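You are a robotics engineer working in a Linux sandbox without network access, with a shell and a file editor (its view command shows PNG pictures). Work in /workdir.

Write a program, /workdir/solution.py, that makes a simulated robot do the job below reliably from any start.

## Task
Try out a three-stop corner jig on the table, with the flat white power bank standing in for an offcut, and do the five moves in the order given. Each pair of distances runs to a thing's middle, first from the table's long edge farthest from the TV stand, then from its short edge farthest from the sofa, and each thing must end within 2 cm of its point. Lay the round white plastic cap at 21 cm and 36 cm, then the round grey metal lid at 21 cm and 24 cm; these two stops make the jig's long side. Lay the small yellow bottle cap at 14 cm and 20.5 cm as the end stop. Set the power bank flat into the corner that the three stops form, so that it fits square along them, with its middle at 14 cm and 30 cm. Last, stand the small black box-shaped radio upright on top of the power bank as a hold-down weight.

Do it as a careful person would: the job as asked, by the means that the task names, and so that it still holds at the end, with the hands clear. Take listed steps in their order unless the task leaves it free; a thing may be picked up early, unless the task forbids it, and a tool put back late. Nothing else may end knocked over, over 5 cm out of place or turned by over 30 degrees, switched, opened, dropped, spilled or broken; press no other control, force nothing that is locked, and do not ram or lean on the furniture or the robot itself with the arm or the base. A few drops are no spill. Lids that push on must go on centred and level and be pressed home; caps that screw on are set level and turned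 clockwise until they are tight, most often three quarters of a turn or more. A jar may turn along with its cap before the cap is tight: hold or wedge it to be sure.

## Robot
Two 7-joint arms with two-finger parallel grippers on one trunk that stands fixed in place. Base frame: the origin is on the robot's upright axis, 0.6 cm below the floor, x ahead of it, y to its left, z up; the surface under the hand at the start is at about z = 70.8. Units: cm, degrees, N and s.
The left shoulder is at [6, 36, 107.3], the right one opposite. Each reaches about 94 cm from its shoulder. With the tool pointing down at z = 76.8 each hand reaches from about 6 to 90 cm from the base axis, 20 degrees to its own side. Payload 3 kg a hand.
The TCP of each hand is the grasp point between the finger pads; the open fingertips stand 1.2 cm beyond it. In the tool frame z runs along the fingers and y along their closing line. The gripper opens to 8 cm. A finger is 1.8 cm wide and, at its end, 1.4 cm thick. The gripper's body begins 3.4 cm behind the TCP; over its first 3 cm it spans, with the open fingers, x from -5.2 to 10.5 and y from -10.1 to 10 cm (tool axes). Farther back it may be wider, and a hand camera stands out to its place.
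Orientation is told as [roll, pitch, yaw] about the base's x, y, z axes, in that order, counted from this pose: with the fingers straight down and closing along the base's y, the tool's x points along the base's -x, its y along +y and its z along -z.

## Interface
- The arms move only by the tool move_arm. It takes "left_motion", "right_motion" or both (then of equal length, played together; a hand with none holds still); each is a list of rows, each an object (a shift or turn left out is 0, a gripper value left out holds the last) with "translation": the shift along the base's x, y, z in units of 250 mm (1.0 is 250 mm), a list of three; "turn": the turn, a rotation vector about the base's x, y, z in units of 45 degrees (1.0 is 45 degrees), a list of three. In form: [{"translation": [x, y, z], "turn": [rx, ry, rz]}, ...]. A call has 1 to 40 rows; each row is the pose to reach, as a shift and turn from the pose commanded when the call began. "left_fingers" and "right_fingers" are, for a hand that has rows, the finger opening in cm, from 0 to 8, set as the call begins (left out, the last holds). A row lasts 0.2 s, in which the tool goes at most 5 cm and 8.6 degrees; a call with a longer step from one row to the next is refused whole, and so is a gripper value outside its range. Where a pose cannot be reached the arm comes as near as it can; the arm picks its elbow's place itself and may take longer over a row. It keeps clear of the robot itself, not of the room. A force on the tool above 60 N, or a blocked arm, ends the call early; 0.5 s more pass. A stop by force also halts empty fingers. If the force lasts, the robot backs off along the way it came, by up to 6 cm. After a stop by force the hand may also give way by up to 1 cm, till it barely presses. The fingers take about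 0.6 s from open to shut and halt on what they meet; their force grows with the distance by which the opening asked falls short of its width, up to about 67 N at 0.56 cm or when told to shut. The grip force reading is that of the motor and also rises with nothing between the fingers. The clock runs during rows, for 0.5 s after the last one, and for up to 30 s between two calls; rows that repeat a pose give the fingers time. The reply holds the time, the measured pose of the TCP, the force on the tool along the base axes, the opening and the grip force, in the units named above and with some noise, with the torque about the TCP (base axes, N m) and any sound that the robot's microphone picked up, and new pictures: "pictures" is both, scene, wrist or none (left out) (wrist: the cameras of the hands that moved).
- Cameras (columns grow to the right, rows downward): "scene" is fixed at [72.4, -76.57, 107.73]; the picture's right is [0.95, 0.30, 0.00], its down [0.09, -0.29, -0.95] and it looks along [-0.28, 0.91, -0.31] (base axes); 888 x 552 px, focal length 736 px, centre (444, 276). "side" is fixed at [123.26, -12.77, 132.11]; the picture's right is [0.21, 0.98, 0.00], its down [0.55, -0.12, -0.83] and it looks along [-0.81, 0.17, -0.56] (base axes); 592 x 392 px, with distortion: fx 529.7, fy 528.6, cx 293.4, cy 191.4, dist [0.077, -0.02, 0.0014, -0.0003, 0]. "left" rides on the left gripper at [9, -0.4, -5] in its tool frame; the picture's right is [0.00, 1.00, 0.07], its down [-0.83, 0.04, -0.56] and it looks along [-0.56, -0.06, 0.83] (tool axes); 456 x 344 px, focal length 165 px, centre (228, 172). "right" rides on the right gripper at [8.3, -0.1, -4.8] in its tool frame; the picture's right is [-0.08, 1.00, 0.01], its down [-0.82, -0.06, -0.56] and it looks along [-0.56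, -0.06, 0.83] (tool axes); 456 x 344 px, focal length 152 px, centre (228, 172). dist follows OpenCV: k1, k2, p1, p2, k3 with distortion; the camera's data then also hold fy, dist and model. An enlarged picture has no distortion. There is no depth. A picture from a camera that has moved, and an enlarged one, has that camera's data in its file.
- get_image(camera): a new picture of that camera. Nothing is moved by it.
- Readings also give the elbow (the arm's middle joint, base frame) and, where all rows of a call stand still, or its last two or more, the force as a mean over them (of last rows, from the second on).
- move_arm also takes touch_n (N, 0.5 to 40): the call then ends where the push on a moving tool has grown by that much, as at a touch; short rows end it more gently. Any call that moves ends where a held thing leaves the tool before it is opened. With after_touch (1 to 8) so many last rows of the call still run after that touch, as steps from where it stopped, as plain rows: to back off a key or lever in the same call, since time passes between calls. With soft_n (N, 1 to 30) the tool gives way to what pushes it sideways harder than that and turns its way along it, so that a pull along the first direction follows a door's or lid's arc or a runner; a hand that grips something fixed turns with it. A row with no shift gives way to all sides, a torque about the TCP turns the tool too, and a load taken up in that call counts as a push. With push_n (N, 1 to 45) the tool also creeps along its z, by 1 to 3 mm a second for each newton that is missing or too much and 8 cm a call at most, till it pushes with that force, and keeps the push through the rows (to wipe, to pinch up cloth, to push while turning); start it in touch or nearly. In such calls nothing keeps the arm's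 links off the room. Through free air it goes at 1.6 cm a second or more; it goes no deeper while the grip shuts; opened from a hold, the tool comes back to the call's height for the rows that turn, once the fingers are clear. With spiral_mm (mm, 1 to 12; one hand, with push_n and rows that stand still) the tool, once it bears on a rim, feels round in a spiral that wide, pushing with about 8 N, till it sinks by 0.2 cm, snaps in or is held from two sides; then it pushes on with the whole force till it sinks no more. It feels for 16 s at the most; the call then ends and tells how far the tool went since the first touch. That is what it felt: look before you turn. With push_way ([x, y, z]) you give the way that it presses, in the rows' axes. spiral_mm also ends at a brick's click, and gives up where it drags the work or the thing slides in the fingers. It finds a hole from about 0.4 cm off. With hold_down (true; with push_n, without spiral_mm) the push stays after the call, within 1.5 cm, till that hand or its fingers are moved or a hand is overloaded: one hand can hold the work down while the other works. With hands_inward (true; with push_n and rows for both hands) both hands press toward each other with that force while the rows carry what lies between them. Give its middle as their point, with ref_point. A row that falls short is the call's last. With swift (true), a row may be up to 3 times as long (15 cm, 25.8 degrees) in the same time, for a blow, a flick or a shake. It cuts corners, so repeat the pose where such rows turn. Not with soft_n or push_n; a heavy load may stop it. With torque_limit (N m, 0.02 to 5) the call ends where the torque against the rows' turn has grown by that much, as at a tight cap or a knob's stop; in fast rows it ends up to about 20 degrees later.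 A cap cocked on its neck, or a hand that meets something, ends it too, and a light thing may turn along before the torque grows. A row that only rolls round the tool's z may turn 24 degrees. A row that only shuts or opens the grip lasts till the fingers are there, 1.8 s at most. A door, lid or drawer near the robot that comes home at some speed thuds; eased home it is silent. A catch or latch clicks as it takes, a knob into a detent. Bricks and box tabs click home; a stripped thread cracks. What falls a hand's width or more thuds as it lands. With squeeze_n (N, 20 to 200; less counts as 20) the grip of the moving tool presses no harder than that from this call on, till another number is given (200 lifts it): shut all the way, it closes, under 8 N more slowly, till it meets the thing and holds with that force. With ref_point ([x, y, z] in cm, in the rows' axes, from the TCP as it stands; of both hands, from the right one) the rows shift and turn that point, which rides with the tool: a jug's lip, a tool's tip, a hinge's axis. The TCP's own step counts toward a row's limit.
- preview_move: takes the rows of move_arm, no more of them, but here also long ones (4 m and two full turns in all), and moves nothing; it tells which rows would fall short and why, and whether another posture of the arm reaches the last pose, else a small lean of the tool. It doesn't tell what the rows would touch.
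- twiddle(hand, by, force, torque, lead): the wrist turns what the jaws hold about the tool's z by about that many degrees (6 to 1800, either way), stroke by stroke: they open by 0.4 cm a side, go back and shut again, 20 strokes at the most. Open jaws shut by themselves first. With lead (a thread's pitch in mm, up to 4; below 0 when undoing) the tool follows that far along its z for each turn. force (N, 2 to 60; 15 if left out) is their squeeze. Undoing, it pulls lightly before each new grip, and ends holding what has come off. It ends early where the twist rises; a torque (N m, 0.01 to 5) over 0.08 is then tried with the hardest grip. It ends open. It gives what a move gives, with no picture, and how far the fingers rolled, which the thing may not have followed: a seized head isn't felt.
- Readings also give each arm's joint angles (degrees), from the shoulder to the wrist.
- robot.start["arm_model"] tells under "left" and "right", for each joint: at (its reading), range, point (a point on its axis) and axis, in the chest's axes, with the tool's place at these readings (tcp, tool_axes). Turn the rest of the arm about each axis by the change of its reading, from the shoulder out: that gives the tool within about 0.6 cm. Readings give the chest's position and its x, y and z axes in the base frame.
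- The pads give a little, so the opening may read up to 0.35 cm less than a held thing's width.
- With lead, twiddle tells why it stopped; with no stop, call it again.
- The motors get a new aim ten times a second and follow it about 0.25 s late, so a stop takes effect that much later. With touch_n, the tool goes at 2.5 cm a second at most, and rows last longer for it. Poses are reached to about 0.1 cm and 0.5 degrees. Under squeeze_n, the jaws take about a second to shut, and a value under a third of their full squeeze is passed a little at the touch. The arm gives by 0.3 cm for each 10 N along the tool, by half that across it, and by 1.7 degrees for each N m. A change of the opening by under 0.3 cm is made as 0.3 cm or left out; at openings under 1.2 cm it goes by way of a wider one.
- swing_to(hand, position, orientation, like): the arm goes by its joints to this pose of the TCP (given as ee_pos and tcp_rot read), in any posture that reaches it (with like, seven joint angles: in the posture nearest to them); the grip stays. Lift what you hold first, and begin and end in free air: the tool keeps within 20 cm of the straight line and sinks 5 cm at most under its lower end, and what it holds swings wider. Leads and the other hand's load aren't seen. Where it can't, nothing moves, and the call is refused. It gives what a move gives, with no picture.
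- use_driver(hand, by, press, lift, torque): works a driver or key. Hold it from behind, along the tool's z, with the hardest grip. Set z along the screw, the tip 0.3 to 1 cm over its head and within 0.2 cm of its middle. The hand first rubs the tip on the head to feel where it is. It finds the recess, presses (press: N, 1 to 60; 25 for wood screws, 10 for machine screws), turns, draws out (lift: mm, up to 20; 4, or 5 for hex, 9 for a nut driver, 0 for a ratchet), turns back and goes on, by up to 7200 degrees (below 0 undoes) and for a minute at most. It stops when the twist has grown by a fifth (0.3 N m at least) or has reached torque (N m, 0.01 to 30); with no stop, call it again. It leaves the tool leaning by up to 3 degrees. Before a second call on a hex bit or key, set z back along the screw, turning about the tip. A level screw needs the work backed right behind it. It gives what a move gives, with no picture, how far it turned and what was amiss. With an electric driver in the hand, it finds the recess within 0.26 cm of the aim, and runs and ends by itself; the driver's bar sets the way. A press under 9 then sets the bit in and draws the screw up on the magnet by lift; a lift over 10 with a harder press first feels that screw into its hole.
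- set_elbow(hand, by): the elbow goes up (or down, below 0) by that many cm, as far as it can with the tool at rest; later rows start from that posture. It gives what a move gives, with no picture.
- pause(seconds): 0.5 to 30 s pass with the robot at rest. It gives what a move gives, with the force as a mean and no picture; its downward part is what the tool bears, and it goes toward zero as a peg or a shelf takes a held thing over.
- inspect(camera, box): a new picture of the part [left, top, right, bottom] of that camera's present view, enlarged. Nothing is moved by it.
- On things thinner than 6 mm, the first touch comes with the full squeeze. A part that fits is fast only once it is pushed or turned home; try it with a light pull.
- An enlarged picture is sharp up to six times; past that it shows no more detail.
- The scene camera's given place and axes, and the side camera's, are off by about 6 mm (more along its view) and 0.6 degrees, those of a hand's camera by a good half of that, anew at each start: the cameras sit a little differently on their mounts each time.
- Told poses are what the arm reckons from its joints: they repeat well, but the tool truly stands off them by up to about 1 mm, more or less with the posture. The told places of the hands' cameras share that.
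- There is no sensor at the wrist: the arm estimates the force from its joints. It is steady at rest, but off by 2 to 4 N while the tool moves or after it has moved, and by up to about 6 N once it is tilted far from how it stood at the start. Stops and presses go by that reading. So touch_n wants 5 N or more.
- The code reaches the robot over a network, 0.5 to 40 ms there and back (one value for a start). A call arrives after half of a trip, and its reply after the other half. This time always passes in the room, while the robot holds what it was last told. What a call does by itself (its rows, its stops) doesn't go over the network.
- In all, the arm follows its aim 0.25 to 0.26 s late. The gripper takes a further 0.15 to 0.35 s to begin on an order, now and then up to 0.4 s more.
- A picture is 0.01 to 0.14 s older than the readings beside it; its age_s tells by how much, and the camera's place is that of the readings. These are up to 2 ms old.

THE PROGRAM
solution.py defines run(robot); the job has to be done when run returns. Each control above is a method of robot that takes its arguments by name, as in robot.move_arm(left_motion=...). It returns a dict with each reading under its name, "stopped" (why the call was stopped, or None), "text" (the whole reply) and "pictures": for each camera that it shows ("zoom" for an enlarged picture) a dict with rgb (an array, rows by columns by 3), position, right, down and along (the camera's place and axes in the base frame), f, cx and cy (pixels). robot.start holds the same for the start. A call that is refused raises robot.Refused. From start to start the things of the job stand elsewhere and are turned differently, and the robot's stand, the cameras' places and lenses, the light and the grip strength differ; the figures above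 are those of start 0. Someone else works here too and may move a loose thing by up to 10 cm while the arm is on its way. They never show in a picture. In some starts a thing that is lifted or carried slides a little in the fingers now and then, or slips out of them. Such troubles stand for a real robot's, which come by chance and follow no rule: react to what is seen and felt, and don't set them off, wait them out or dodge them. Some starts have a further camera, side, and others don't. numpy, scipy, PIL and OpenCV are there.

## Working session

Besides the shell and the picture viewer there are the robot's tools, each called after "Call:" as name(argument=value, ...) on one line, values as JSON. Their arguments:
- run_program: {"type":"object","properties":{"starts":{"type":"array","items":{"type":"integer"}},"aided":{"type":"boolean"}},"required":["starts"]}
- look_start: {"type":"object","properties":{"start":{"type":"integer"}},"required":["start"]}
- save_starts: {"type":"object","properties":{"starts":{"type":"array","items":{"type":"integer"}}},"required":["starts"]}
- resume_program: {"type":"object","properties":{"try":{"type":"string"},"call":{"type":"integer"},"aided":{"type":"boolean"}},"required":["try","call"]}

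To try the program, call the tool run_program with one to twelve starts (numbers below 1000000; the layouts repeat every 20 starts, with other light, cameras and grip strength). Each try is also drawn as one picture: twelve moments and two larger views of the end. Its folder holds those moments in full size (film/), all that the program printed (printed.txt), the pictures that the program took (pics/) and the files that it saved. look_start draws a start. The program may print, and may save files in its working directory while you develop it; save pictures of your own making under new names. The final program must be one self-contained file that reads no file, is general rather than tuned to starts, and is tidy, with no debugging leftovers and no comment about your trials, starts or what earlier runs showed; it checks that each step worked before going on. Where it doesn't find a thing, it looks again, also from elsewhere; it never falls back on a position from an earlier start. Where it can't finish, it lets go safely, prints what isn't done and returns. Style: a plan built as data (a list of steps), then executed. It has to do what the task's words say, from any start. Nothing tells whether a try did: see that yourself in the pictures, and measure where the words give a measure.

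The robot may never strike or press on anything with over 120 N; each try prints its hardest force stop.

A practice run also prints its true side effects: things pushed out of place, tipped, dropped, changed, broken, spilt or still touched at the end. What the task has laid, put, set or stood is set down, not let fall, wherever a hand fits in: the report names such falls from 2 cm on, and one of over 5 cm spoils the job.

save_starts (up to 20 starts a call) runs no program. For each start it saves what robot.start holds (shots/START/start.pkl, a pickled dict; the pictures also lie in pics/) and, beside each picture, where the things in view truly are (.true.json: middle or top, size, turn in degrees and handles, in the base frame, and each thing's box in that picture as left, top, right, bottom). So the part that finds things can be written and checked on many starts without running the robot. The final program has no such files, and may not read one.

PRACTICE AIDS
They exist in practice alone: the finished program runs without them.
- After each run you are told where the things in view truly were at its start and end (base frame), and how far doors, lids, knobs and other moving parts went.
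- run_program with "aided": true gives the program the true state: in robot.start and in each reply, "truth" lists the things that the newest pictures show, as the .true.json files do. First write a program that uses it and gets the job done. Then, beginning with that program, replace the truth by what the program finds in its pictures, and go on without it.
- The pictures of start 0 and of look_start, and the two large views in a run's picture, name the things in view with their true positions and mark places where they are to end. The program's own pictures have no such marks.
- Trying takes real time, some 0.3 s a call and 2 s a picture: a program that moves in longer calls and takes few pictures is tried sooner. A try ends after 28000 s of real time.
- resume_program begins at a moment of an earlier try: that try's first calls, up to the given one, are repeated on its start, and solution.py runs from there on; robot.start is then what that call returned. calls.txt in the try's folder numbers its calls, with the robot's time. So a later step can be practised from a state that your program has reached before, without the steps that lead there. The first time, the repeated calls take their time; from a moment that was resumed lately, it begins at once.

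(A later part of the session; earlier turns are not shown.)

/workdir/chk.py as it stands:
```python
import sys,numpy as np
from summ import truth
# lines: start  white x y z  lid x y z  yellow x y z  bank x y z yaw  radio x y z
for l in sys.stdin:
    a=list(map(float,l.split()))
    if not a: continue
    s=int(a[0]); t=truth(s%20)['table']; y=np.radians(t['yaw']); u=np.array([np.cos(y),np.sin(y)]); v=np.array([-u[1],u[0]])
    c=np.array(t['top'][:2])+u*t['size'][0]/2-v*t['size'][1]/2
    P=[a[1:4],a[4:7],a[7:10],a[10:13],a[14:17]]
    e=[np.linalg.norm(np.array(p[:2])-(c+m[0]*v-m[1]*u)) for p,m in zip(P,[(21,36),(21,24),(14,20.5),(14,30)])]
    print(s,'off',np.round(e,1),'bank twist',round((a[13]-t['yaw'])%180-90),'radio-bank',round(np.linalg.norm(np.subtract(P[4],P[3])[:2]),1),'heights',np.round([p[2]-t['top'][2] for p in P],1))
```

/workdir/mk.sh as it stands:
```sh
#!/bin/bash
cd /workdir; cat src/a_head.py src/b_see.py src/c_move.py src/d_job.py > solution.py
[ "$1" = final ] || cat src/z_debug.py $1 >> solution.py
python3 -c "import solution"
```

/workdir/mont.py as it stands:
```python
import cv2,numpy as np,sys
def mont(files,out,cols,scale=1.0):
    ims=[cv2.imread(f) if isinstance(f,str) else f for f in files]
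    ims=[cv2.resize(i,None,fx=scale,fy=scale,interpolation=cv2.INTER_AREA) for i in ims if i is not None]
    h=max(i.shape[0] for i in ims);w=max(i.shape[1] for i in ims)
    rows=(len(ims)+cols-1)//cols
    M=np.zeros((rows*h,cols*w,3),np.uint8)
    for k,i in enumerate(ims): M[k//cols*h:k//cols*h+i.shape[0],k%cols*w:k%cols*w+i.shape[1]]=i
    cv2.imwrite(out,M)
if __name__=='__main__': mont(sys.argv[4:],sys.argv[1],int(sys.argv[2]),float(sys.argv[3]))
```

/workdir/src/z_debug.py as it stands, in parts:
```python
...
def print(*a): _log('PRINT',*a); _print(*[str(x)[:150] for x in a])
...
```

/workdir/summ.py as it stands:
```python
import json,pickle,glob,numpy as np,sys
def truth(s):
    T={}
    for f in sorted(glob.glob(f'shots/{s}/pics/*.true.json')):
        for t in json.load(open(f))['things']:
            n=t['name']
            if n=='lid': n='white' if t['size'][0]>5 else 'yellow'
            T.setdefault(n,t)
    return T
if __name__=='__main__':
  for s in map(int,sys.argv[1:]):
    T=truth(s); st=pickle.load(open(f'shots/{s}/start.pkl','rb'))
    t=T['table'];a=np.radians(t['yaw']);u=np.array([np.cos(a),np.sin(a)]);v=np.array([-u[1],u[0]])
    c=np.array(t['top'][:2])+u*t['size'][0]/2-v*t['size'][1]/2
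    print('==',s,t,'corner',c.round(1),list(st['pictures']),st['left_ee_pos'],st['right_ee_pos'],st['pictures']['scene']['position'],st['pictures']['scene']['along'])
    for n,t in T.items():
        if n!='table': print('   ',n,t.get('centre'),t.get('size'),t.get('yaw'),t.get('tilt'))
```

View /workdir/runs/020_start4310/film.png

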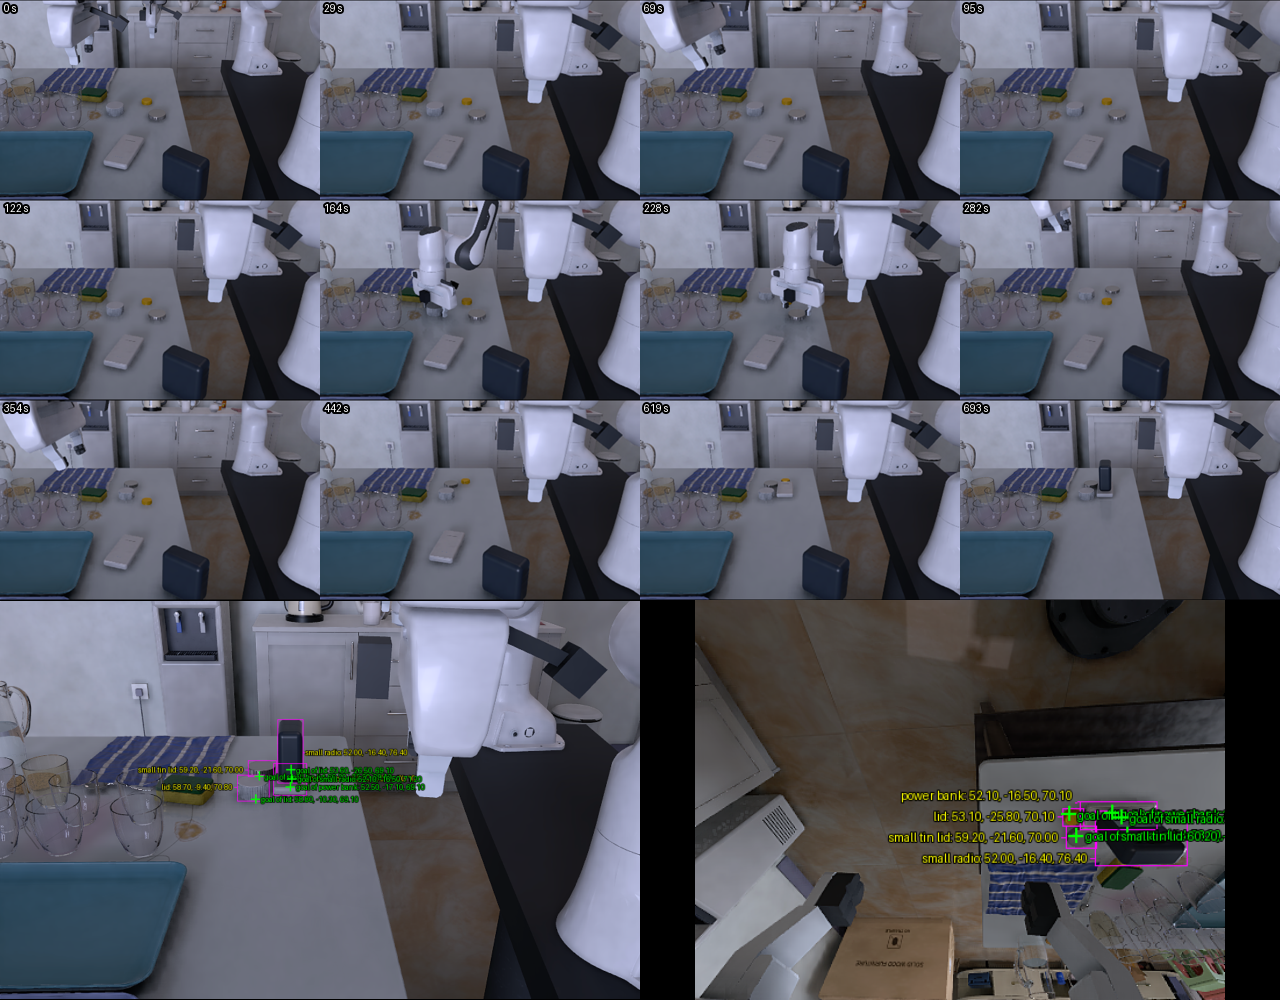

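Call:
run_program(starts=[120400,233821,347642,451063,568284,674505,782926,893147,905368,917589])

```text
start 120400: the program ran to its end; ended at 489 s after 249 calls; force stops 1, the hardest at 60 N; side effects: none; picture: runs/021_start120400/film.png
truly, at the start (base frame, cm): lid middle [66.1, -6.2, 72.3], turned -150.0 degrees; table top [87.9, 4.9, 70.8], turned -93.0 degrees; small tin lid middle [51.8, -3.0, 71.5], turned -50.0 degrees; lid middle [56.3, -11.5, 71.6], turned -60.0 degrees; power bank middle [67.1, 18.7, 71.6], turned -3.0 degrees; small radio middle [54.8, 41.9, 76.3], turned -147.0 degrees; dimpled glass middle [79.3, 1.8, 75.1], turned -119.0 degrees; sponge middle [75.0, -17.4, 72.4]
truly, at the end (base frame, cm): lid middle [62.0, -19.6, 72.3], turned -151.0 degrees; table top [87.9, 4.9, 70.8], turned -93.0 degrees; small tin lid middle [61.3, -31.5, 71.5], turned -49.0 degrees; lid middle [54.4, -34.6, 71.6], turned -59.0 degrees; power bank middle [54.7, -25.4, 71.6], turned -3.0 degrees; small radio middle [54.7, -25.2, 77.9], turned 87.0 degrees
Placing the power bank: stopped in row 8 (right hand): the force on the tool passed its limit at 60 N (the readings are from after the stop); the commanded pose is now the measured one

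start 233821: the program ran to its end; ended at 433 s after 221 calls; force stops 0; side effects: none; picture: runs/021_start233821/film.png
truly, at the start (base frame, cm): lid middle [64.3, -3.1, 71.9], turned -75.0 degrees; table top [86.9, 6.3, 70.4], turned -95.0 degrees; small tin lid middle [51.7, -0.9, 71.1], turned -109.0 degrees; lid middle [53.3, -9.4, 71.1], turned -101.0 degrees; power bank middle [59.6, 24.1, 71.2], turned -19.0 degrees; small radio middle [45.3, 23.4, 75.9], turned -64.0 degrees; sponge middle [73.4, -16.3, 72.0]; dimpled glass middle [82.0, 2.5, 74.7], turned -105.0 degrees; dish cloth middle [82.1, -38.4, 70.5], its own corners [[64.9, -52.5, 70.5], [95.1, -55.4, 70.5], [98.5, -25.2, 70.5], [68.4, -22.3, 70.5]], 100% lying open; tray middle [90.4, 21.9, 71.4], turned -95.0 degrees
truly, at the end (base frame, cm): lid middle [60.2, -17.6, 71.9], turned -75.0 degrees; table top [86.9, 6.3, 70.4], turned -95.0 degrees; small tin lid middle [59.0, -29.7, 71.1], turned -109.0 degrees; lid middle [51.9, -32.3, 71.1], turned -101.0 degrees; power bank middle [52.7, -22.8, 71.2], turned -5.0 degrees; small radio middle [52.8, -22.8, 77.5], turned -95.0 degrees
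Placing the power bank: the power bank isn't where it was thought to be

start 347642: the program ran to its end; ended at 343 s after 181 calls; force stops 0; side effects: none; picture: runs/021_start347642/film.png
truly, at the start (base frame, cm): lid middle [59.0, -6.7, 71.7], turned -45.0 degrees; table top [81.5, 7.3, 70.2], turned -89.0 degrees; small tin lid middle [47.6, -3.6, 70.9], turned -95.0 degrees; lid middle [52.0, -13.9, 71.0], turned -134.0 degrees; power bank middle [59.4, 6.8, 71.0], turned 12.0 degrees; small radio middle [55.7, 24.8, 75.7], turned 56.0 degrees; sponge middle [69.4, -17.9, 71.8]; dimpled glass middle [74.8, 2.2, 74.5], turned -83.0 degrees; dish cloth middle [81.8, -37.7, 70.3], its own corners [[66.3, -53.6, 70.3], [96.6, -53.1, 70.3], [96.6, -22.7, 70.3], [66.4, -23.2, 70.3]], 100% lying open; dimpled glass middle [78.0, -9.1, 74.5], turned -72.0 degrees; tray middle [83.2, 23.2, 71.3], turned -89.0 degrees; dimpled glass middle [85.8, 2.8, 74.5], turned 177.0 degrees
truly, at the end (base frame, cm): lid middle [57.7, -19.5, 71.7], turned -90.0 degrees; table top [81.5, 7.3, 70.2], turned -89.0 degrees; small tin lid middle [57.8, -31.7, 70.9], turned -95.0 degrees; lid middle [51.0, -35.1, 71.0], turned -127.0 degrees; power bank middle [50.8, -25.7, 71.0], turned 2.0 degrees; small radio middle [50.9, -25.8, 77.3], turned -88.0 degrees

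start 451063: the program ran to its end; ended at 425 s after 225 calls; force stops 0; side effects: none; picture: runs/021_start451063/film.png
truly, at the start (base frame, cm): lid middle [55.8, 1.3, 71.3], turned -134.0 degrees; table top [77.6, 15.0, 69.8], turned -88.0 degrees; small tin lid middle [42.3, 3.9, 70.5], turned -110.0 degrees; lid middle [47.4, -6.2, 70.5], turned -53.0 degrees; power bank middle [48.0, 36.1, 70.6], turned 10.0 degrees; small radio middle [45.7, 14.2, 75.3], turned -113.0 degrees; dimpled glass middle [69.8, 10.8, 74.0], turned -80.0 degrees; sponge middle [67.5, -9.8, 71.4]; dimpled glass middle [80.9, 10.2, 74.0], turned -166.0 degrees; dimpled glass middle [70.8, -0.2, 74.0], turned -92.0 degrees; tray middle [79.3, 30.9, 70.8], turned -89.0 degrees; dish cloth middle [77.9, -29.9, 69.9], its own corners [[62.5, -45.9, 69.9], [92.8, -45.3, 69.9], [92.8, -14.9, 69.9], [62.5, -15.5, 69.9]], 100% lying open; dimpled glass middle [91.3, 10.9, 74.0], turned -65.0 degrees; dimpled glass middle [82.5, -3.2, 74.0], turned -129.0 degrees; teaspoon middle [81.9, -13.2, 70.5], turned 1.0 degrees
truly, at the end (base frame, cm): lid middle [53.8, -11.4, 71.3], turned -149.0 degrees; table top [77.6, 15.0, 69.8], turned -88.0 degrees; small tin lid middle [54.0, -23.7, 70.5], turned -109.0 degrees; lid middle [47.2, -27.1, 70.5], turned -52.0 degrees; power bank middle [46.9, -17.6, 70.6], turned 2.0 degrees; small radio middle [47.0, -17.2, 76.9], turned -88.0 degrees
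Placing the radio: the load doesn't come to rest at the height it should

start 568284: the program ran to its end; ended at 374 s after 192 calls; force stops 0; side effects: none; picture: runs/021_start568284/film.png
truly, at the start (base frame, cm): lid middle [59.4, -9.4, 71.3], turned -44.0 degrees; table top [81.4, 0.2, 69.8], turned -95.0 degrees; small tin lid middle [46.5, -8.1, 70.5], turned -52.0 degrees; lid middle [49.5, -16.1, 70.5], turned -50.0 degrees; power bank middle [61.4, 20.8, 70.6], turned -10.0 degrees; small radio middle [52.2, 6.5, 75.3], turned 107.0 degrees; tray middle [85.0, 15.8, 70.8], turned -96.0 degrees; dimpled glass middle [73.5, -4.7, 74.1], turned -133.0 degrees; sponge middle [68.3, -23.2, 71.4]; dimpled glass middle [86.9, -4.9, 74.1], turned -155.0 degrees; dimpled glass middle [75.3, -15.4, 74.1], turned -90.0 degrees; tray middle [87.4, 42.4, 70.8], turned -96.0 degrees; dish cloth middle [76.2, -44.5, 69.9], its own corners [[58.9, -58.4, 69.9], [89.1, -61.6, 69.9], [92.8, -31.4, 69.9], [62.7, -28.3, 69.9]], 100% lying open
truly, at the end (base frame, cm): lid middle [54.5, -23.3, 71.3], turned -29.0 degrees; table top [81.4, 0.2, 69.8], turned -95.0 degrees; small tin lid middle [53.3, -35.5, 70.5], turned -52.0 degrees; lid middle [46.2, -37.8, 70.5], turned -88.0 degrees; power bank middle [47.0, -28.7, 70.6], turned -6.0 degrees; small radio middle [47.1, -28.6, 76.9], turned 84.0 degrees

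start 674505: the program ran to its end; ended at 418 s after 219 calls; force stops 0; side effects: none; picture: runs/021_start674505/film.png
truly, at the start (base frame, cm): lid middle [64.3, -4.0, 71.5], turned -148.0 degrees; table top [85.6, 9.3, 70.0], turned -91.0 degrees; small tin lid middle [49.6, -0.3, 70.7], turned -134.0 degrees; lid middle [55.7, -9.2, 70.7], turned -140.0 degrees; power bank middle [62.2, 15.0, 70.8], turned 1.0 degrees; small radio middle [52.0, 46.8, 75.5], turned 70.0 degrees; sponge middle [74.1, -13.9, 71.6]; dimpled glass middle [76.2, 5.0, 74.2], turned -139.0 degrees; dish cloth middle [84.1, -35.7, 70.1], its own corners [[68.0, -51.0, 70.1], [98.3, -51.6, 70.1], [99.5, -21.3, 70.1], [69.3, -20.6, 70.1]], 100% lying open; dimpled glass middle [80.5, -4.6, 74.2], turned -77.0 degrees; teaspoon middle [88.7, -19.1, 70.7], turned -2.0 degrees
truly, at the end (base frame, cm): lid middle [60.7, -16.4, 71.5], turned -118.0 degrees; table top [85.6, 9.3, 70.0], turned -91.0 degrees; small tin lid middle [60.6, -28.4, 70.7], turned -135.0 degrees; lid middle [53.6, -31.6, 70.7], turned -163.0 degrees; power bank middle [53.9, -22.2, 70.8], turned -1.0 degrees; small radio middle [54.0, -22.3, 77.1], turned -91.0 degrees
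Placing the power bank: the left hand was stopped on its way down

start 782926: the program ran to its end; ended at 347 s after 181 calls; force stops 0; side effects: none; picture: runs/021_start782926/film.png
truly, at the start (base frame, cm): lid middle [56.5, -2.3, 71.4], turned -67.0 degrees; table top [79.5, 11.0, 69.9], turned -90.0 degrees; small tin lid middle [43.8, 1.6, 70.6], turned -44.0 degrees; lid middle [47.8, -9.5, 70.6], turned -49.0 degrees; power bank middle [37.3, 28.7, 70.7], turned 1.0 degrees; small radio middle [49.3, 40.9, 75.4], turned 24.0 degrees; dimpled glass middle [74.0, 7.4, 74.1], turned -102.0 degrees; dimpled glass middle [70.4, -3.5, 74.1], turned -38.0 degrees; tray middle [81.6, 26.9, 70.9], turned -90.0 degrees; dimpled glass middle [85.5, 6.5, 74.1], turned -150.0 degrees; sponge middle [68.7, -13.5, 71.5]; dimpled glass middle [85.4, -5.3, 74.1], turned -79.0 degrees
truly, at the end (base frame, cm): lid middle [55.0, -14.9, 71.4], turned -89.0 degrees; table top [79.5, 11.0, 69.9], turned -90.0 degrees; small tin lid middle [54.9, -27.1, 70.6], turned -44.0 degrees; lid middle [48.1, -30.5, 70.6], turned -49.0 degrees; power bank middle [48.0, -21.0, 70.7], turned 0.0 degrees; small radio middle [48.0, -20.9, 77.0], turned -89.0 degrees

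start 893147: the program ran to its end; ended at 346 s after 181 calls; force stops 0; side effects: none; picture: runs/021_start893147/film.png
truly, at the start (base frame, cm): lid middle [56.8, -6.9, 71.3], turned -34.0 degrees; table top [79.7, 6.7, 69.8], turned -91.0 degrees; small tin lid middle [44.2, -4.2, 70.5], turned -62.0 degrees; lid middle [49.6, -12.5, 70.6], turned -41.0 degrees; power bank middle [45.3, 8.3, 70.6], turned -4.0 degrees; small radio middle [53.4, 34.3, 75.3], turned -51.0 degrees; dimpled glass middle [69.8, 3.1, 74.1], turned -135.0 degrees; sponge middle [68.7, -17.8, 71.5]; dimpled glass middle [72.0, -7.9, 74.1], turned -55.0 degrees; dimpled glass middle [85.7, 2.1, 74.1], turned -151.0 degrees; tray middle [82.0, 22.5, 70.9], turned -91.0 degrees; dish cloth middle [78.4, -38.3, 69.9], its own corners [[62.4, -53.7, 69.9], [92.7, -54.2, 70.0], [93.8, -23.8, 69.9], [63.5, -23.3, 69.9]], 100% lying open; dimpled glass middle [86.1, -7.9, 74.1], turned -76.0 degrees; teaspoon middle [82.9, -21.7, 70.5], turned -2.0 degrees; dimpled glass middle [95.7, 3.0, 74.1], turned -76.0 degrees
truly, at the end (base frame, cm): lid middle [55.0, -19.2, 71.3], turned 4.0 degrees; table top [79.7, 6.7, 69.8], turned -91.0 degrees; small tin lid middle [54.7, -31.3, 70.5], turned -62.0 degrees; lid middle [47.9, -34.4, 70.6], turned -78.0 degrees; power bank middle [47.9, -25.0, 70.6], turned 0.0 degrees; small radio middle [47.9, -24.9, 76.9], turned -90.0 degrees

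start 905368: the program ran to its end; ended at 339 s after 179 calls; force stops 0; side effects: none; picture: runs/021_start905368/film.png
truly, at the start (base frame, cm): lid middle [58.0, -8.4, 71.7], turned -38.0 degrees; table top [80.6, 4.8, 70.2], turned -92.0 degrees; small tin lid middle [45.2, -5.7, 70.9], turned -145.0 degrees; lid middle [47.6, -13.9, 70.9], turned -101.0 degrees; power bank middle [43.3, 11.7, 71.0], turned 12.0 degrees; small radio middle [43.5, 28.5, 75.7], turned 169.0 degrees; dimpled glass middle [76.0, 0.7, 74.4], turned -102.0 degrees; dimpled glass middle [73.1, -9.4, 74.4], turned -106.0 degrees; dish cloth middle [78.2, -40.1, 70.2], its own corners [[61.9, -55.1, 70.3], [92.1, -56.3, 70.3], [93.9, -26.0, 70.3], [63.7, -24.7, 70.3]], 100% lying open; sponge middle [69.0, -19.3, 71.8]
truly, at the end (base frame, cm): lid middle [55.2, -20.3, 71.7], turned -38.0 degrees; table top [80.6, 4.8, 70.2], turned -92.0 degrees; small tin lid middle [54.7, -32.5, 70.9], turned -145.0 degrees; lid middle [47.8, -35.4, 70.9], turned -101.0 degrees; power bank middle [48.2, -26.1, 71.0], turned -2.0 degrees; small radio middle [48.2, -26.0, 77.3], turned -92.0 degrees

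start 917589: the program ran to its end; ended at 399 s after 214 calls; force stops 0; side effects: none; picture: runs/021_start917589/film.png
truly, at the start (base frame, cm): lid middle [64.6, -4.1, 71.4], turned -79.0 degrees; table top [87.8, 4.6, 69.9], turned -96.0 degrees; small tin lid middle [50.7, -1.9, 70.6], turned -142.0 degrees; lid middle [55.4, -12.6, 70.6], turned -50.0 degrees; power bank middle [55.3, 25.1, 70.7], turned -17.0 degrees; small radio middle [60.8, 43.4, 75.4], turned -151.0 degrees; sponge middle [73.9, -16.5, 71.5]; dimpled glass middle [78.0, 1.0, 74.1], turned -95.0 degrees
truly, at the end (base frame, cm): lid middle [60.7, -18.6, 71.4], turned -34.0 degrees; table top [87.8, 4.6, 69.9], turned -96.0 degrees; small tin lid middle [59.2, -30.7, 70.6], turned -142.0 degrees; lid middle [52.2, -33.3, 70.6], turned -42.0 degrees; power bank middle [53.1, -23.7, 70.7], turned -6.0 degrees; small radio middle [53.1, -23.7, 77.0], turned 84.0 degrees
Placing the radio: the load doesn't come to rest at the height it should
```

```bash
cd /workdir && python3 chk.py <<'E'
120400 62.0 -19.6 72.3 61.3 -31.5 71.5 54.4 -34.6 71.6 54.7 -25.4 71.6 -3 54.7 -25.2 77.9
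233821 60.2 -17.6 71.9 59.0 -29.7 71.1 51.9 -32.3 71.1 52.7 -22.8 71.2 -5 52.8 -22.8 77.5
347642 57.7 -19.5 71.7 57.8 -31.7 70.9 51.0 -35.1 71.0 50.8 -25.7 71.0 2 50.9 -25.8 77.3
451063 53.8 -11.4 71.3 54.0 -23.7 70.5 47.2 -27.1 70.5 46.9 -17.6 70.6 2 47.0 -17.2 76.9
568284 54.5 -23.3 71.3 53.3 -35.5 70.5 46.2 -37.8 70.5 47.0 -28.7 70.6 -6 47.1 -28.6 76.9
674505 60.7 -16.4 71.5 60.6 -28.4 70.7 53.6 -31.6 70.7 53.9 -22.2 70.8 -1 54.0 -22.3 77.1
782926 55.0 -14.9 71.4 54.9 -27.1 70.6 48.1 -30.5 70.6 48.0 -21.0 70.7 0 48.0 -20.9 77.0
893147 55.0 -19.2 71.3 54.7 -31.3 70.5 47.9 -34.4 70.6 47.9 -25.0 70.6 0 47.9 -24.9 76.9
905368 55.2 -20.3 71.7 54.7 -32.5 70.9 47.8 -35.4 70.9 48.2 -26.1 71.0 -2 48.2 -26.0 77.3
917589 60.7 -18.6 71.4 59.2 -30.7 70.6 52.2 -33.3 70.6 53.1 -23.7 70.7 -6 53.1 -23.7 77.0
E
sed -n 125,185p runs/021_start120400/calls.txt | cut -c1-200; ls runs/021_start120400/pics | tr '\n' ' '; ls runs/021_start120400/film
```

```text
120400 off [0.2 0.3 0.4 0.1] bank twist 0 radio-bank 0.2 heights [1.5 0.7 0.8 0.8 7.1]
233821 off [0.1 0.3 0.  0.1] bank twist 0 radio-bank 0.1 heights [1.5 0.7 0.7 0.8 7.1]
347642 off [0.4 0.5 0.4 0.5] bank twist 1 radio-bank 0.1 heights [1.5 0.7 0.8 0.8 7.1]
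451063 off [0.5 0.5 0.6 0.6] bank twist 0 radio-bank 0.4 heights [1.5 0.7 0.7 0.8 7.1]
568284 off [0.4 0.4 0.7 0.4] bank twist -1 radio-bank 0.1 heights [1.5 0.7 0.7 0.8 7.1]
674505 off [0.1 0.2 0.2 0.4] bank twist 0 radio-bank 0.1 heights [1.5 0.7 0.7 0.8 7.1]
782926 off [0.1 0.1 0.1 0. ] bank twist 0 radio-bank 0.1 heights [1.5 0.7 0.7 0.8 7.1]
893147 off [0.4 0.4 0.4 0.3] bank twist 1 radio-bank 0.1 heights [1.5 0.7 0.8 0.8 7.1]
905368 off [0.1 0.2 0.3 0.2] bank twist 0 radio-bank 0.1 heights [1.5 0.7 0.7 0.8 7.1]
917589 off [0.1 0.3 0.1 0.3] bank twist 0 radio-bank 0.0 heights [1.5 0.7 0.7 0.8 7.1]
125 226.2 s get_image
126 228.0 s move_arm
127 228.0 s get_image
128 230.3 s move_arm
129 233.4 s move_arm
130 238.1 s move_arm
131 242.9 s move_arm
132 246.2 s move_arm
133 246.2 s get_image
134 251.3 s move_arm
135 253.6 s move_arm
136 255.3 s move_arm
137 257.7 s move_arm
138 257.7 s get_image
139 258.9 s move_arm
140 261.2 s move_arm
141 261.2 s get_image
142 266.2 s move_arm
143 270.9 s move_arm
144 273.1 s move_arm
145 273.1 s get_image
146 275.9 s move_arm
147 278.0 s move_arm
148 280.3 s move_arm
149 283.8 s move_arm
150 285.5 s move_arm
151 287.5 s move_arm
152 287.5 s get_image
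153 290.9 s move_arm
154 294.9 s move_arm
155 295.0 s get_image
156 299.9 s move_arm
157 304.7 s move_arm
158 306.8 s move_arm
159 306.8 s get_image
160 309.6 s move_arm
161 312.0 s move_arm
162 317.0 s move_arm
163 319.0 s move_arm
164 322.2 s move_arm
165 323.9 s move_arm
166 326.0 s move_arm
167 329.2 s move_arm
168 329.2 s get_image
169 330.9 s move_arm
170 331.0 s get_image
171 333.1 s move_arm
172 333.1 s get_image
173 334.9 s move_arm
174 334.9 s get_image
175 336.8 s move_arm
176 339.9 s move_arm
177 339.9 s get_image
178 341.7 s move_arm
179 341.7 s get_image
180 343.9 s move_arm
181 343.9 s get_image
182 345.6 s move_arm
183 345.7 s get_image
184 353.5 s move_arm
185 356.6 s move_arm
000_left.json 000_left.png 000_right.json 000_right.png 000_scene.json 000_scene.png 000_side.json 000_side.png 003_right.json 003_right.png 006_right.json 006_right.png 008_right.json 008_right.png 010_right.json 010_right.png 014_left.json 014_left.png 017_left.json 017_left.png 019_left.json 019_left.png 021_left.json 021_left.png 035_right.json 035_right.png 038_right.json 038_right.png 040_right.json 040_right.png 042_right.json 042_right.png 045_right.json 045_right.png 047_right.json 047_right.png 049_right.json 049_right.png 053_left.json 053_left.png 056_left.json 056_left.png 058_left.json 058_left.png 060_left.json 060_left.png 063_left.json 063_left.png 065_left.json 065_left.png 067_left.json 067_left.png 071_right.json 071_right.png 073_right.json 073_right.png 076_right.json 076_right.png 078_right.json 078_right.png 082_left.json 082_left.png 084_left.json 084_left.png 086_left.json 086_left.png 089_left.json 089_left.png 093_right.json 093_right.png 098_right.json 098_right.png 110_right.json 110_right.png 112_right.json 112_right.png 114_right.json 114_right.png 119_right.json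 119_right.png 132_right.json 132_right.png 134_right.json 134_right.png 136_right.json 136_right.png 141_right.json 141_right.png 152_right.json 152_right.png 154_right.json 154_right.png 161_left.json 161_left.png 167_left.json 167_left.png 170_left.json 170_left.png 175_left.json 175_left.png 183_left.json 183_left.png 186_right.json 186_right.png 191_right.json 191_right.png 201_right.json 201_right.png 203_right.json 203_right.png 205_right.json 205_right.png 208_right.json 208_right.png 211_left.json 211_left.png 213_left.json 213_left.png 215_left.json 215_left.png 217_left.json 217_left.png 221_right.json 221_right.png 225_right.json 225_right.png 231_right.json 231_right.png 236_right.json 236_right.png 239_left.json 239_left.png 243_left.json 243_left.png 252_left.json 252_left.png 255_right.json 255_right.png 258_right.json 258_right.png 265_right.json 265_right.png 270_right.json 270_right.png 272_right.json 272_right.png 274_right.json 274_right.png 276_right.json 276_right.png 278_right.json 278_right.png 282_left.json 282_left.png 284_left.json 284_left.png 286_left.json 286_left.png 288_left.json 288_left.png 00_0s.png
01_31s.png
02_51s.png
03_76s.png
04_105s.png
05_142s.png
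06_168s.png
07_215s.png
08_266s.png
09_335s.png
10_397s.png
11_489s.png
```

```bash
cd /workdir && cat > solution.py <<'E'
import cv2
def run(robot):
    print(robot.start['text'][:1500])
    for c in ('scene','side','right'):
        r=robot.get_image(camera=c)
        cv2.imwrite(f'dbg_{c}.png',r['pictures'][c]['rgb'][...,::-1])
    for t in r['truth']:
        if t['name'] in('power bank','lid','small tin lid'): print(t['name'],t['centre'],t['yaw'],t['tilt'])
E
```

```text
(no output)
```

Call:
resume_program(try="021_start120400", call=163, aided=true)

```text
start 120400: the program ran to its end; ended at 319 s after 3 calls; force stops 1, the hardest at 60 N; side effects: power bank is still touched; picture: runs/022_start120400/film.png
truly, at the start (base frame, cm): lid middle [66.1, -6.2, 72.3], turned -150.0 degrees; table top [87.9, 4.9, 70.8], turned -93.0 degrees; small tin lid middle [51.8, -3.0, 71.5], turned -50.0 degrees; lid middle [56.3, -11.5, 71.6], turned -60.0 degrees; power bank middle [67.1, 18.7, 71.6], turned -3.0 degrees; small radio middle [54.8, 41.9, 76.3], turned -147.0 degrees; dimpled glass middle [79.3, 1.8, 75.1], turned -119.0 degrees; sponge middle [75.0, -17.4, 72.4]
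truly, at the end (base frame, cm): lid middle [62.0, -19.6, 72.3], turned -151.0 degrees; table top [87.9, 4.9, 70.8], turned -93.0 degrees; small tin lid middle [61.3, -31.5, 71.5], turned -49.0 degrees; lid middle [54.4, -34.6, 71.6], turned -59.0 degrees; power bank middle [50.4, -21.8, 71.6], turned -2.0 degrees; small radio middle [54.8, 41.9, 76.3], turned -147.0 degrees; sponge middle [75.0, -17.4, 72.4]; dimpled glass middle [83.1, -9.9, 75.1], turned -78.0 degrees; dish cloth middle [84.6, -39.9, 70.9], its own corners [[67.9, -54.6, 70.9], [98.2, -56.5, 70.9], [100.6, -26.2, 70.9], [70.4, -24.3, 70.9]], 100% lying open; dimpled glass middle [79.3, 1.8, 75.1], turned -119.0 degrees; teaspoon middle [89.9, -23.6, 71.5], turned -4.0 degrees
time: 319.0
left_ee_pos: [32.94, 51.95, 101.97]
left_tcp_rot: [0.3, 0.0, -0.3]
left_ft_force: [0.3, 1.9, 0.6]
left_torque: [-0.25, -0.07, 0.01]
left_grip_width: 7.97
left_gripper_force: 0.0
left_joint angles: [-44.4, -41.6, 14.4, 163.3, 11.0, 57.6, -39.7]
left_elbow: [-3.31, 24.01, 136.19]
right_ee_pos: [49.86, -23.54, 73.62]
right_tcp_rot: [-0.4, -0.2, 86.9]
right_ft_force: [1.1, -1.4, 1.9]
right_torque: [0.26, 0.3, 0.11]
right_grip_width: 6.45
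right_gripper_force: 0.0
right_joint angles: [-19.0, 34.0, 25.8, 137.8, -53.7, 17.4, -31.8]
right_elbow: [29.69, -40.4, 129.31]
right joints allow a turn about the tool's z of: [240.0, -190.0]
chest position: [0.02, -0.01, 107.29]
chest axes: [[1.0, -0.0001, -0.0003], [0.0001, 1.0, 0.0], [0.0003, 0.0, 1.0]]
stops so far: 1, the hardest at 60 N
stopped in row 8 (right hand): the force on the tool passed its limit at 60 N (the readings are from after the stop); the commanded pose is now the measured one
lid [62.0, -19.6, 72.3] -151.0 0
small tin lid [61.3, -31.5, 71.5] -49.0 0
lid [54.4, -34.6, 71.6] -59.0 0
power bank [50.4, -21.8, 71.6] -2.0 0
```

Call:
resume_program(try="021_start120400", call=162, aided=true)

```text
start 120400: the program ran to its end; ended at 317 s after 3 calls; force stops 0; side effects: power bank is still touched; picture: runs/023_start120400/film.png
truly, at the start (base frame, cm): lid middle [66.1, -6.2, 72.3], turned -150.0 degrees; table top [87.9, 4.9, 70.8], turned -93.0 degrees; small tin lid middle [51.8, -3.0, 71.5], turned -50.0 degrees; lid middle [56.3, -11.5, 71.6], turned -60.0 degrees; power bank middle [67.1, 18.7, 71.6], turned -3.0 degrees; small radio middle [54.8, 41.9, 76.3], turned -147.0 degrees; dimpled glass middle [79.3, 1.8, 75.1], turned -119.0 degrees; sponge middle [75.0, -17.4, 72.4]
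truly, at the end (base frame, cm): lid middle [62.0, -19.6, 72.3], turned -151.0 degrees; table top [87.9, 4.9, 70.8], turned -93.0 degrees; small tin lid middle [61.3, -31.5, 71.5], turned -49.0 degrees; lid middle [54.4, -34.6, 71.6], turned -59.0 degrees; power bank middle [50.2, -14.9, 73.0], turned -2.0 degrees; small radio middle [54.8, 41.9, 76.3], turned -147.0 degrees; sponge middle [75.0, -17.4, 72.4]; dimpled glass middle [83.1, -9.9, 75.1], turned -78.0 degrees; dimpled glass middle [79.3, 1.8, 75.1], turned -119.0 degrees; dish cloth middle [84.6, -39.9, 70.9], its own corners [[67.9, -54.6, 70.9], [98.2, -56.5, 70.9], [100.6, -26.2, 70.9], [70.4, -24.3, 70.9]], 100% lying open; teaspoon middle [89.9, -23.6, 71.5], turned -4.0 degrees; dimpled glass middle [93.7, -10.0, 75.1], turned -78.0 degrees
time: 317.0
left_ee_pos: [32.91, 51.95, 101.98]
left_tcp_rot: [0.3, 0.0, -0.2]
left_ft_force: [-0.6, 1.2, 1.7]
left_torque: [-0.19, -0.12, -0.06]
left_grip_width: 7.97
left_gripper_force: 0.0
left_joint angles: [-44.4, -41.6, 14.4, 163.3, 11.0, 57.6, -39.7]
left_elbow: [-3.31, 24.01, 136.19]
right_ee_pos: [50.18, -14.64, 73.58]
right_tcp_rot: [0.3, 0.3, 87.3]
right_ft_force: [1.7, -0.2, -3.0]
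right_torque: [0.01, 0.32, 0.03]
right_grip_width: 6.77
right_gripper_force: 42.3
right_joint angles: [-10.7, 37.9, 29.3, 131.2, -51.1, 23.0, -25.2]
right_elbow: [31.39, -36.7, 127.81]
right joints allow a turn about the tool's z of: [230.0, -190.0]
chest position: [-0.01, -0.01, 107.29]
chest axes: [[1.0, 0.0, 0.0], [0.0, 1.0, 0.0], [0.0, 0.0, 1.0]]
lid [62.0, -19.6, 72.3] -151.0 0
small tin lid [61.3, -31.5, 71.5] -49.0 0
lid [54.4, -34.6, 71.6] -59.0 0
power bank [50.2, -14.9, 73.0] -2.0 1
```

```bash
cd /workdir && ./mk.sh final; md5sum solution.py; ls -dt runs/* | head -3
```

```text
88ced3c6a1f3ee72dbf8452670364582  solution.py
runs/023_start120400
runs/022_start120400
runs/021_start120400
```

```bash
cd /workdir && python3 -c "
from mont import mont
import cv2
mont(['runs/023_start120400/dbg_right.png','runs/022_start120400/dbg_right.png']+[cv2.resize(cv2.imread(f'runs/{r}_start120400/dbg_scene.png')[250:552,200:600],(456,344)) for r in ('023','022')],'v/stop.png',2)"
```

```text
(no output)
```

View /workdir/v/stop.png

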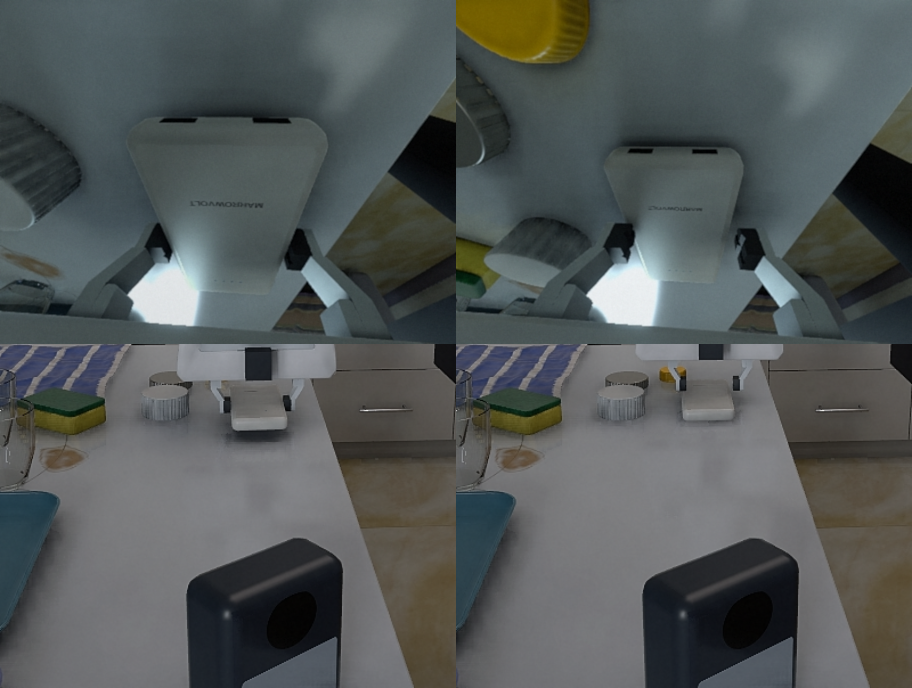

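```bash
cd /workdir && cat > rp.txt <<'E'
def run(robot):
    dz=DZ
    rows=[{"translation":[-0.04*i/25,-1.3*i/25,dz/25]} for i in range(1,10)]+[{"translation":[-0.36/25,-11.7/25,dz/25]}]*4
    r=robot.move_arm(right_motion=rows)
    print(dz,r['stopped'],r['right_ee_pos'],r['right_grip_width'],r['right_ft_force'])
E
sed s/DZ/0.0/ rp.txt > solution.py
```

```text
(no output)
```

Call:
resume_program(try="021_start120400", call=162, aided=true)

```text
start 120400: the program ran to its end; ended at 320 s after 1 calls; force stops 0; side effects: power bank is still touched; picture: runs/024_start120400/film.png
truly, at the start (base frame, cm): lid middle [66.1, -6.2, 72.3], turned -150.0 degrees; table top [87.9, 4.9, 70.8], turned -93.0 degrees; small tin lid middle [51.8, -3.0, 71.5], turned -50.0 degrees; lid middle [56.3, -11.5, 71.6], turned -60.0 degrees; power bank middle [67.1, 18.7, 71.6], turned -3.0 degrees; small radio middle [54.8, 41.9, 76.3], turned -147.0 degrees; dimpled glass middle [79.3, 1.8, 75.1], turned -119.0 degrees; sponge middle [75.0, -17.4, 72.4]
truly, at the end (base frame, cm): lid middle [62.0, -19.6, 72.3], turned -151.0 degrees; table top [87.9, 4.9, 70.8], turned -93.0 degrees; small tin lid middle [61.3, -31.5, 71.5], turned -49.0 degrees; lid middle [54.4, -34.6, 71.6], turned -59.0 degrees; power bank middle [49.8, -26.6, 73.0], turned -2.0 degrees; small radio middle [54.8, 41.9, 76.3], turned -147.0 degrees; sponge middle [75.0, -17.4, 72.4]; dimpled glass middle [83.1, -9.9, 75.1], turned -78.0 degrees; dish cloth middle [84.6, -39.9, 70.9], its own corners [[67.9, -54.6, 70.9], [98.2, -56.5, 70.9], [100.6, -26.2, 70.9], [70.4, -24.3, 70.9]], 100% lying open; dimpled glass middle [79.3, 1.8, 75.1], turned -119.0 degrees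; teaspoon middle [89.9, -23.6, 71.5], turned -4.0 degrees
0.0 None [49.84, -26.39, 73.59] 6.77 [0.5, -0.1, -1.2]
```

```bash
cd /workdir && sed s/DZ/0.3/ rp.txt > solution.py
```

```text
(no output)
```

Call:
resume_program(try="021_start120400", call=162, aided=true)

```text
start 120400: the program ran to its end; ended at 320 s after 1 calls; force stops 0; side effects: power bank is still touched; picture: runs/025_start120400/film.png
truly, at the start (base frame, cm): lid middle [66.1, -6.2, 72.3], turned -150.0 degrees; table top [87.9, 4.9, 70.8], turned -93.0 degrees; small tin lid middle [51.8, -3.0, 71.5], turned -50.0 degrees; lid middle [56.3, -11.5, 71.6], turned -60.0 degrees; power bank middle [67.1, 18.7, 71.6], turned -3.0 degrees; small radio middle [54.8, 41.9, 76.3], turned -147.0 degrees; dimpled glass middle [79.3, 1.8, 75.1], turned -119.0 degrees; sponge middle [75.0, -17.4, 72.4]
truly, at the end (base frame, cm): lid middle [62.0, -19.6, 72.3], turned -151.0 degrees; table top [87.9, 4.9, 70.8], turned -93.0 degrees; small tin lid middle [61.3, -31.5, 71.5], turned -49.0 degrees; lid middle [54.4, -34.6, 71.6], turned -59.0 degrees; power bank middle [49.9, -26.5, 73.2], turned -2.0 degrees; small radio middle [54.8, 41.9, 76.3], turned -147.0 degrees; sponge middle [75.0, -17.4, 72.4]; dimpled glass middle [83.1, -9.9, 75.1], turned -78.0 degrees; dish cloth middle [84.6, -39.9, 70.9], its own corners [[67.9, -54.6, 70.9], [98.2, -56.5, 70.9], [100.6, -26.2, 70.9], [70.4, -24.3, 70.9]], 100% lying open; dimpled glass middle [79.3, 1.8, 75.1], turned -119.0 degrees; teaspoon middle [89.9, -23.6, 71.5], turned -4.0 degrees
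0.3 None [49.86, -26.36, 73.86] 6.77 [0.1, -0.3, -1.5]
```

```bash
cd /workdir && sed s/DZ/-0.15/ rp.txt > solution.py
```

```text
(no output)
```

Call:
resume_program(try="021_start120400", call=162, aided=true)

```text
start 120400: the program ran to its end; ended at 320 s after 1 calls; force stops 0; side effects: power bank is still touched; picture: runs/026_start120400/film.png
truly, at the start (base frame, cm): lid middle [66.1, -6.2, 72.3], turned -150.0 degrees; table top [87.9, 4.9, 70.8], turned -93.0 degrees; small tin lid middle [51.8, -3.0, 71.5], turned -50.0 degrees; lid middle [56.3, -11.5, 71.6], turned -60.0 degrees; power bank middle [67.1, 18.7, 71.6], turned -3.0 degrees; small radio middle [54.8, 41.9, 76.3], turned -147.0 degrees; dimpled glass middle [79.3, 1.8, 75.1], turned -119.0 degrees; sponge middle [75.0, -17.4, 72.4]
truly, at the end (base frame, cm): lid middle [62.0, -19.6, 72.3], turned -151.0 degrees; table top [87.9, 4.9, 70.8], turned -93.0 degrees; small tin lid middle [61.3, -31.5, 71.5], turned -49.0 degrees; lid middle [54.4, -34.6, 71.6], turned -59.0 degrees; power bank middle [49.8, -26.6, 72.9], turned -2.0 degrees; small radio middle [54.8, 41.9, 76.3], turned -147.0 degrees; sponge middle [75.0, -17.4, 72.4]; dimpled glass middle [83.1, -9.9, 75.1], turned -78.0 degrees; dish cloth middle [84.6, -39.9, 70.9], its own corners [[67.9, -54.6, 70.9], [98.2, -56.5, 70.9], [100.6, -26.2, 70.9], [70.4, -24.3, 70.9]], 100% lying open; dimpled glass middle [79.3, 1.8, 75.1], turned -119.0 degrees; teaspoon middle [89.9, -23.6, 71.5], turned -4.0 degrees
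-0.15 None [49.84, -26.41, 73.5] 6.77 [-0.1, -0.1, -1.8]
```

```bash
cd /workdir && ./mk.sh final; md5sum solution.py; grep -h -E "move .*'step': 2\}.*(left the tool|stopped)" runs/01[1-8]*/log.txt | sed -E 's/.* F (\[[^]]*\]) w ([0-9.]+ [0-9.]+) .*hand\): (.{20}).*/\1 \2 \3/' | head -30
```

```text
88ced3c6a1f3ee72dbf8452670364582  solution.py
[ 0.7 -0.4 -0.6] 6.17 0.1 the held thing left 
[-0.9 -0.6  0.1] 5.71 0.0 the held thing left 
[1.1 0.5 1. ] 5.24 0.1 the held thing left 
[ 0.4  0.6 -1.7] 2.04 0.0 the held thing left 
[ 0.8  1.1 -1.3] 2.41 0.0 the held thing left 
[-0.3  0.1 -0.3] 5.28 0.1 the held thing left 
[ 4.3 -1.5 -0.2] 5.57 0.1 the held thing left 
[-0.7  1.8  0.8] 0.0 22.6 the held thing left 
[0.5 0.6 0.3] 2.12 0.0 the held thing left 
[-1.4  1.2 -0.9] 5.56 0.1 the held thing left 
[0.6 0.2 0. ] 2.81 0.1 the held thing left 
[-0.3  0.2  1.3] 0.0 19.5 the held thing left 
```

```bash
cd /workdir && cat > solution.py <<'E'
import numpy as np
def run(robot):
    S={'r':robot.start}
    def mv(ps,**k):
        p0=np.array(S['r']['right_ee_pos'])
        S['r']=robot.move_arm(right_motion=[{"translation":((np.array(p)-p0)/25).tolist()} for p in ps],**k); return S['r']
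    def to(p,**k): return mv(list(np.linspace(S['r']['right_ee_pos'],p,6)[1:])+[p]*2,**k)
    sg=1
    for z in (73.9,73.6,73.5,73.4,73.3,73.2,73.45,73.55):
        b=[t for t in robot.get_image(camera='right')['truth'] if t['name']=='power bank'][0]['centre']
        p=np.array(S['r']['right_ee_pos']); to([p[0],p[1],75.5],right_fingers=7.4); to([b[0],b[1]-3*sg,75.5]); to([b[0],b[1]-3*sg,z],right_fingers=7.0)
        r=mv([[b[0],b[1]+sg*(-3+1.0*i),z] for i in range(1,10)],right_fingers=0,squeeze_n=45); sg=-sg
        print(z,b,(r['stopped'] or '')[:90],r['right_grip_width'],r['right_ft_force'])
        to(r['right_ee_pos'],right_fingers=7.4)
E
```

```text
(no output)
```

Call:
resume_program(try="021_start120400", call=163, aided=true)

```text
start 120400: the program ran to its end; ended at 406 s after 48 calls; force stops 1, the hardest at 68 N; side effects: sponge was pushed out of place; the hand isn't clear of pill bottle/cap; picture: runs/027_start120400/film.png
truly, at the start (base frame, cm): lid middle [66.1, -6.2, 72.3], turned -150.0 degrees; table top [87.9, 4.9, 70.8], turned -93.0 degrees; small tin lid middle [51.8, -3.0, 71.5], turned -50.0 degrees; lid middle [56.3, -11.5, 71.6], turned -60.0 degrees; power bank middle [67.1, 18.7, 71.6], turned -3.0 degrees; small radio middle [54.8, 41.9, 76.3], turned -147.0 degrees; dimpled glass middle [79.3, 1.8, 75.1], turned -119.0 degrees; sponge middle [75.0, -17.4, 72.4]
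truly, at the end (base frame, cm): lid middle [79.6, -22.5, 72.3], turned -43.0 degrees; table top [87.9, 4.9, 70.8], turned -93.0 degrees; small tin lid middle [66.3, -32.6, 71.5], turned -55.0 degrees; lid middle [54.8, -38.9, 71.6], turned -69.0 degrees; power bank middle [72.9, -18.5, 71.6], turned 4.0 degrees; small radio middle [54.8, 41.9, 76.3], turned -147.0 degrees; sponge middle [81.6, -16.5, 72.4]; dimpled glass middle [83.1, -9.9, 75.1], turned -78.0 degrees; teaspoon middle [89.9, -23.6, 71.5], turned -4.0 degrees; dish cloth middle [85.2, -39.9, 71.0], its own corners [[67.8, -53.7, 70.9], [97.9, -57.0, 71.0], [101.8, -26.9, 70.9], [74.6, -25.6, 70.9]], 100% lying open; dimpled glass middle [79.3, 1.8, 75.1], turned -119.0 degrees; dimpled glass middle [93.7, -10.0, 75.1], turned -78.0 degrees; dimpled glass middle [101.2, -17.9, 75.1], turned -128.0 degrees; dimpled glass middle [93.7, 0.1, 75.1], turned -153.0 degrees; coaster middle [108.2, -27.8, 71.1], turned -93.0 degrees; dimpled glass middle [105.4, -8.6, 75.1], turned -78.0 degrees
73.9 [53.7, -24.4, 73.1]  0.0 [0.2, -2.9, 0.6]
73.6 [53.7, -24.5, 71.6]  0.0 [3.2, 0.1, 1.4]
73.5 [56.2, -29.8, 71.6]  0.0 [-0.2, -4.9, 10.4]
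73.4 [59.4, -21.9, 71.6] stopped in row 4 (right hand): the force on the tool passed its limit at 68 N (the reading 4.64 [0.4, -1.9, 1.0]
73.3 [58.9, -22.0, 71.6]  0.0 [-0.2, -5.3, 8.0]
73.2 [62.4, -16.1, 71.6]  0.0 [-0.6, 0.3, 11.1]
73.45 [65.9, -22.5, 71.6]  0.0 [1.0, -5.0, 4.4]
73.55 [69.8, -17.8, 71.6]  0.0 [-3.6, -1.6, 8.8]
```

```bash
cd /workdir && ./mk.sh final; md5sum solution.py
```

```text
88ced3c6a1f3ee72dbf8452670364582  solution.py
```

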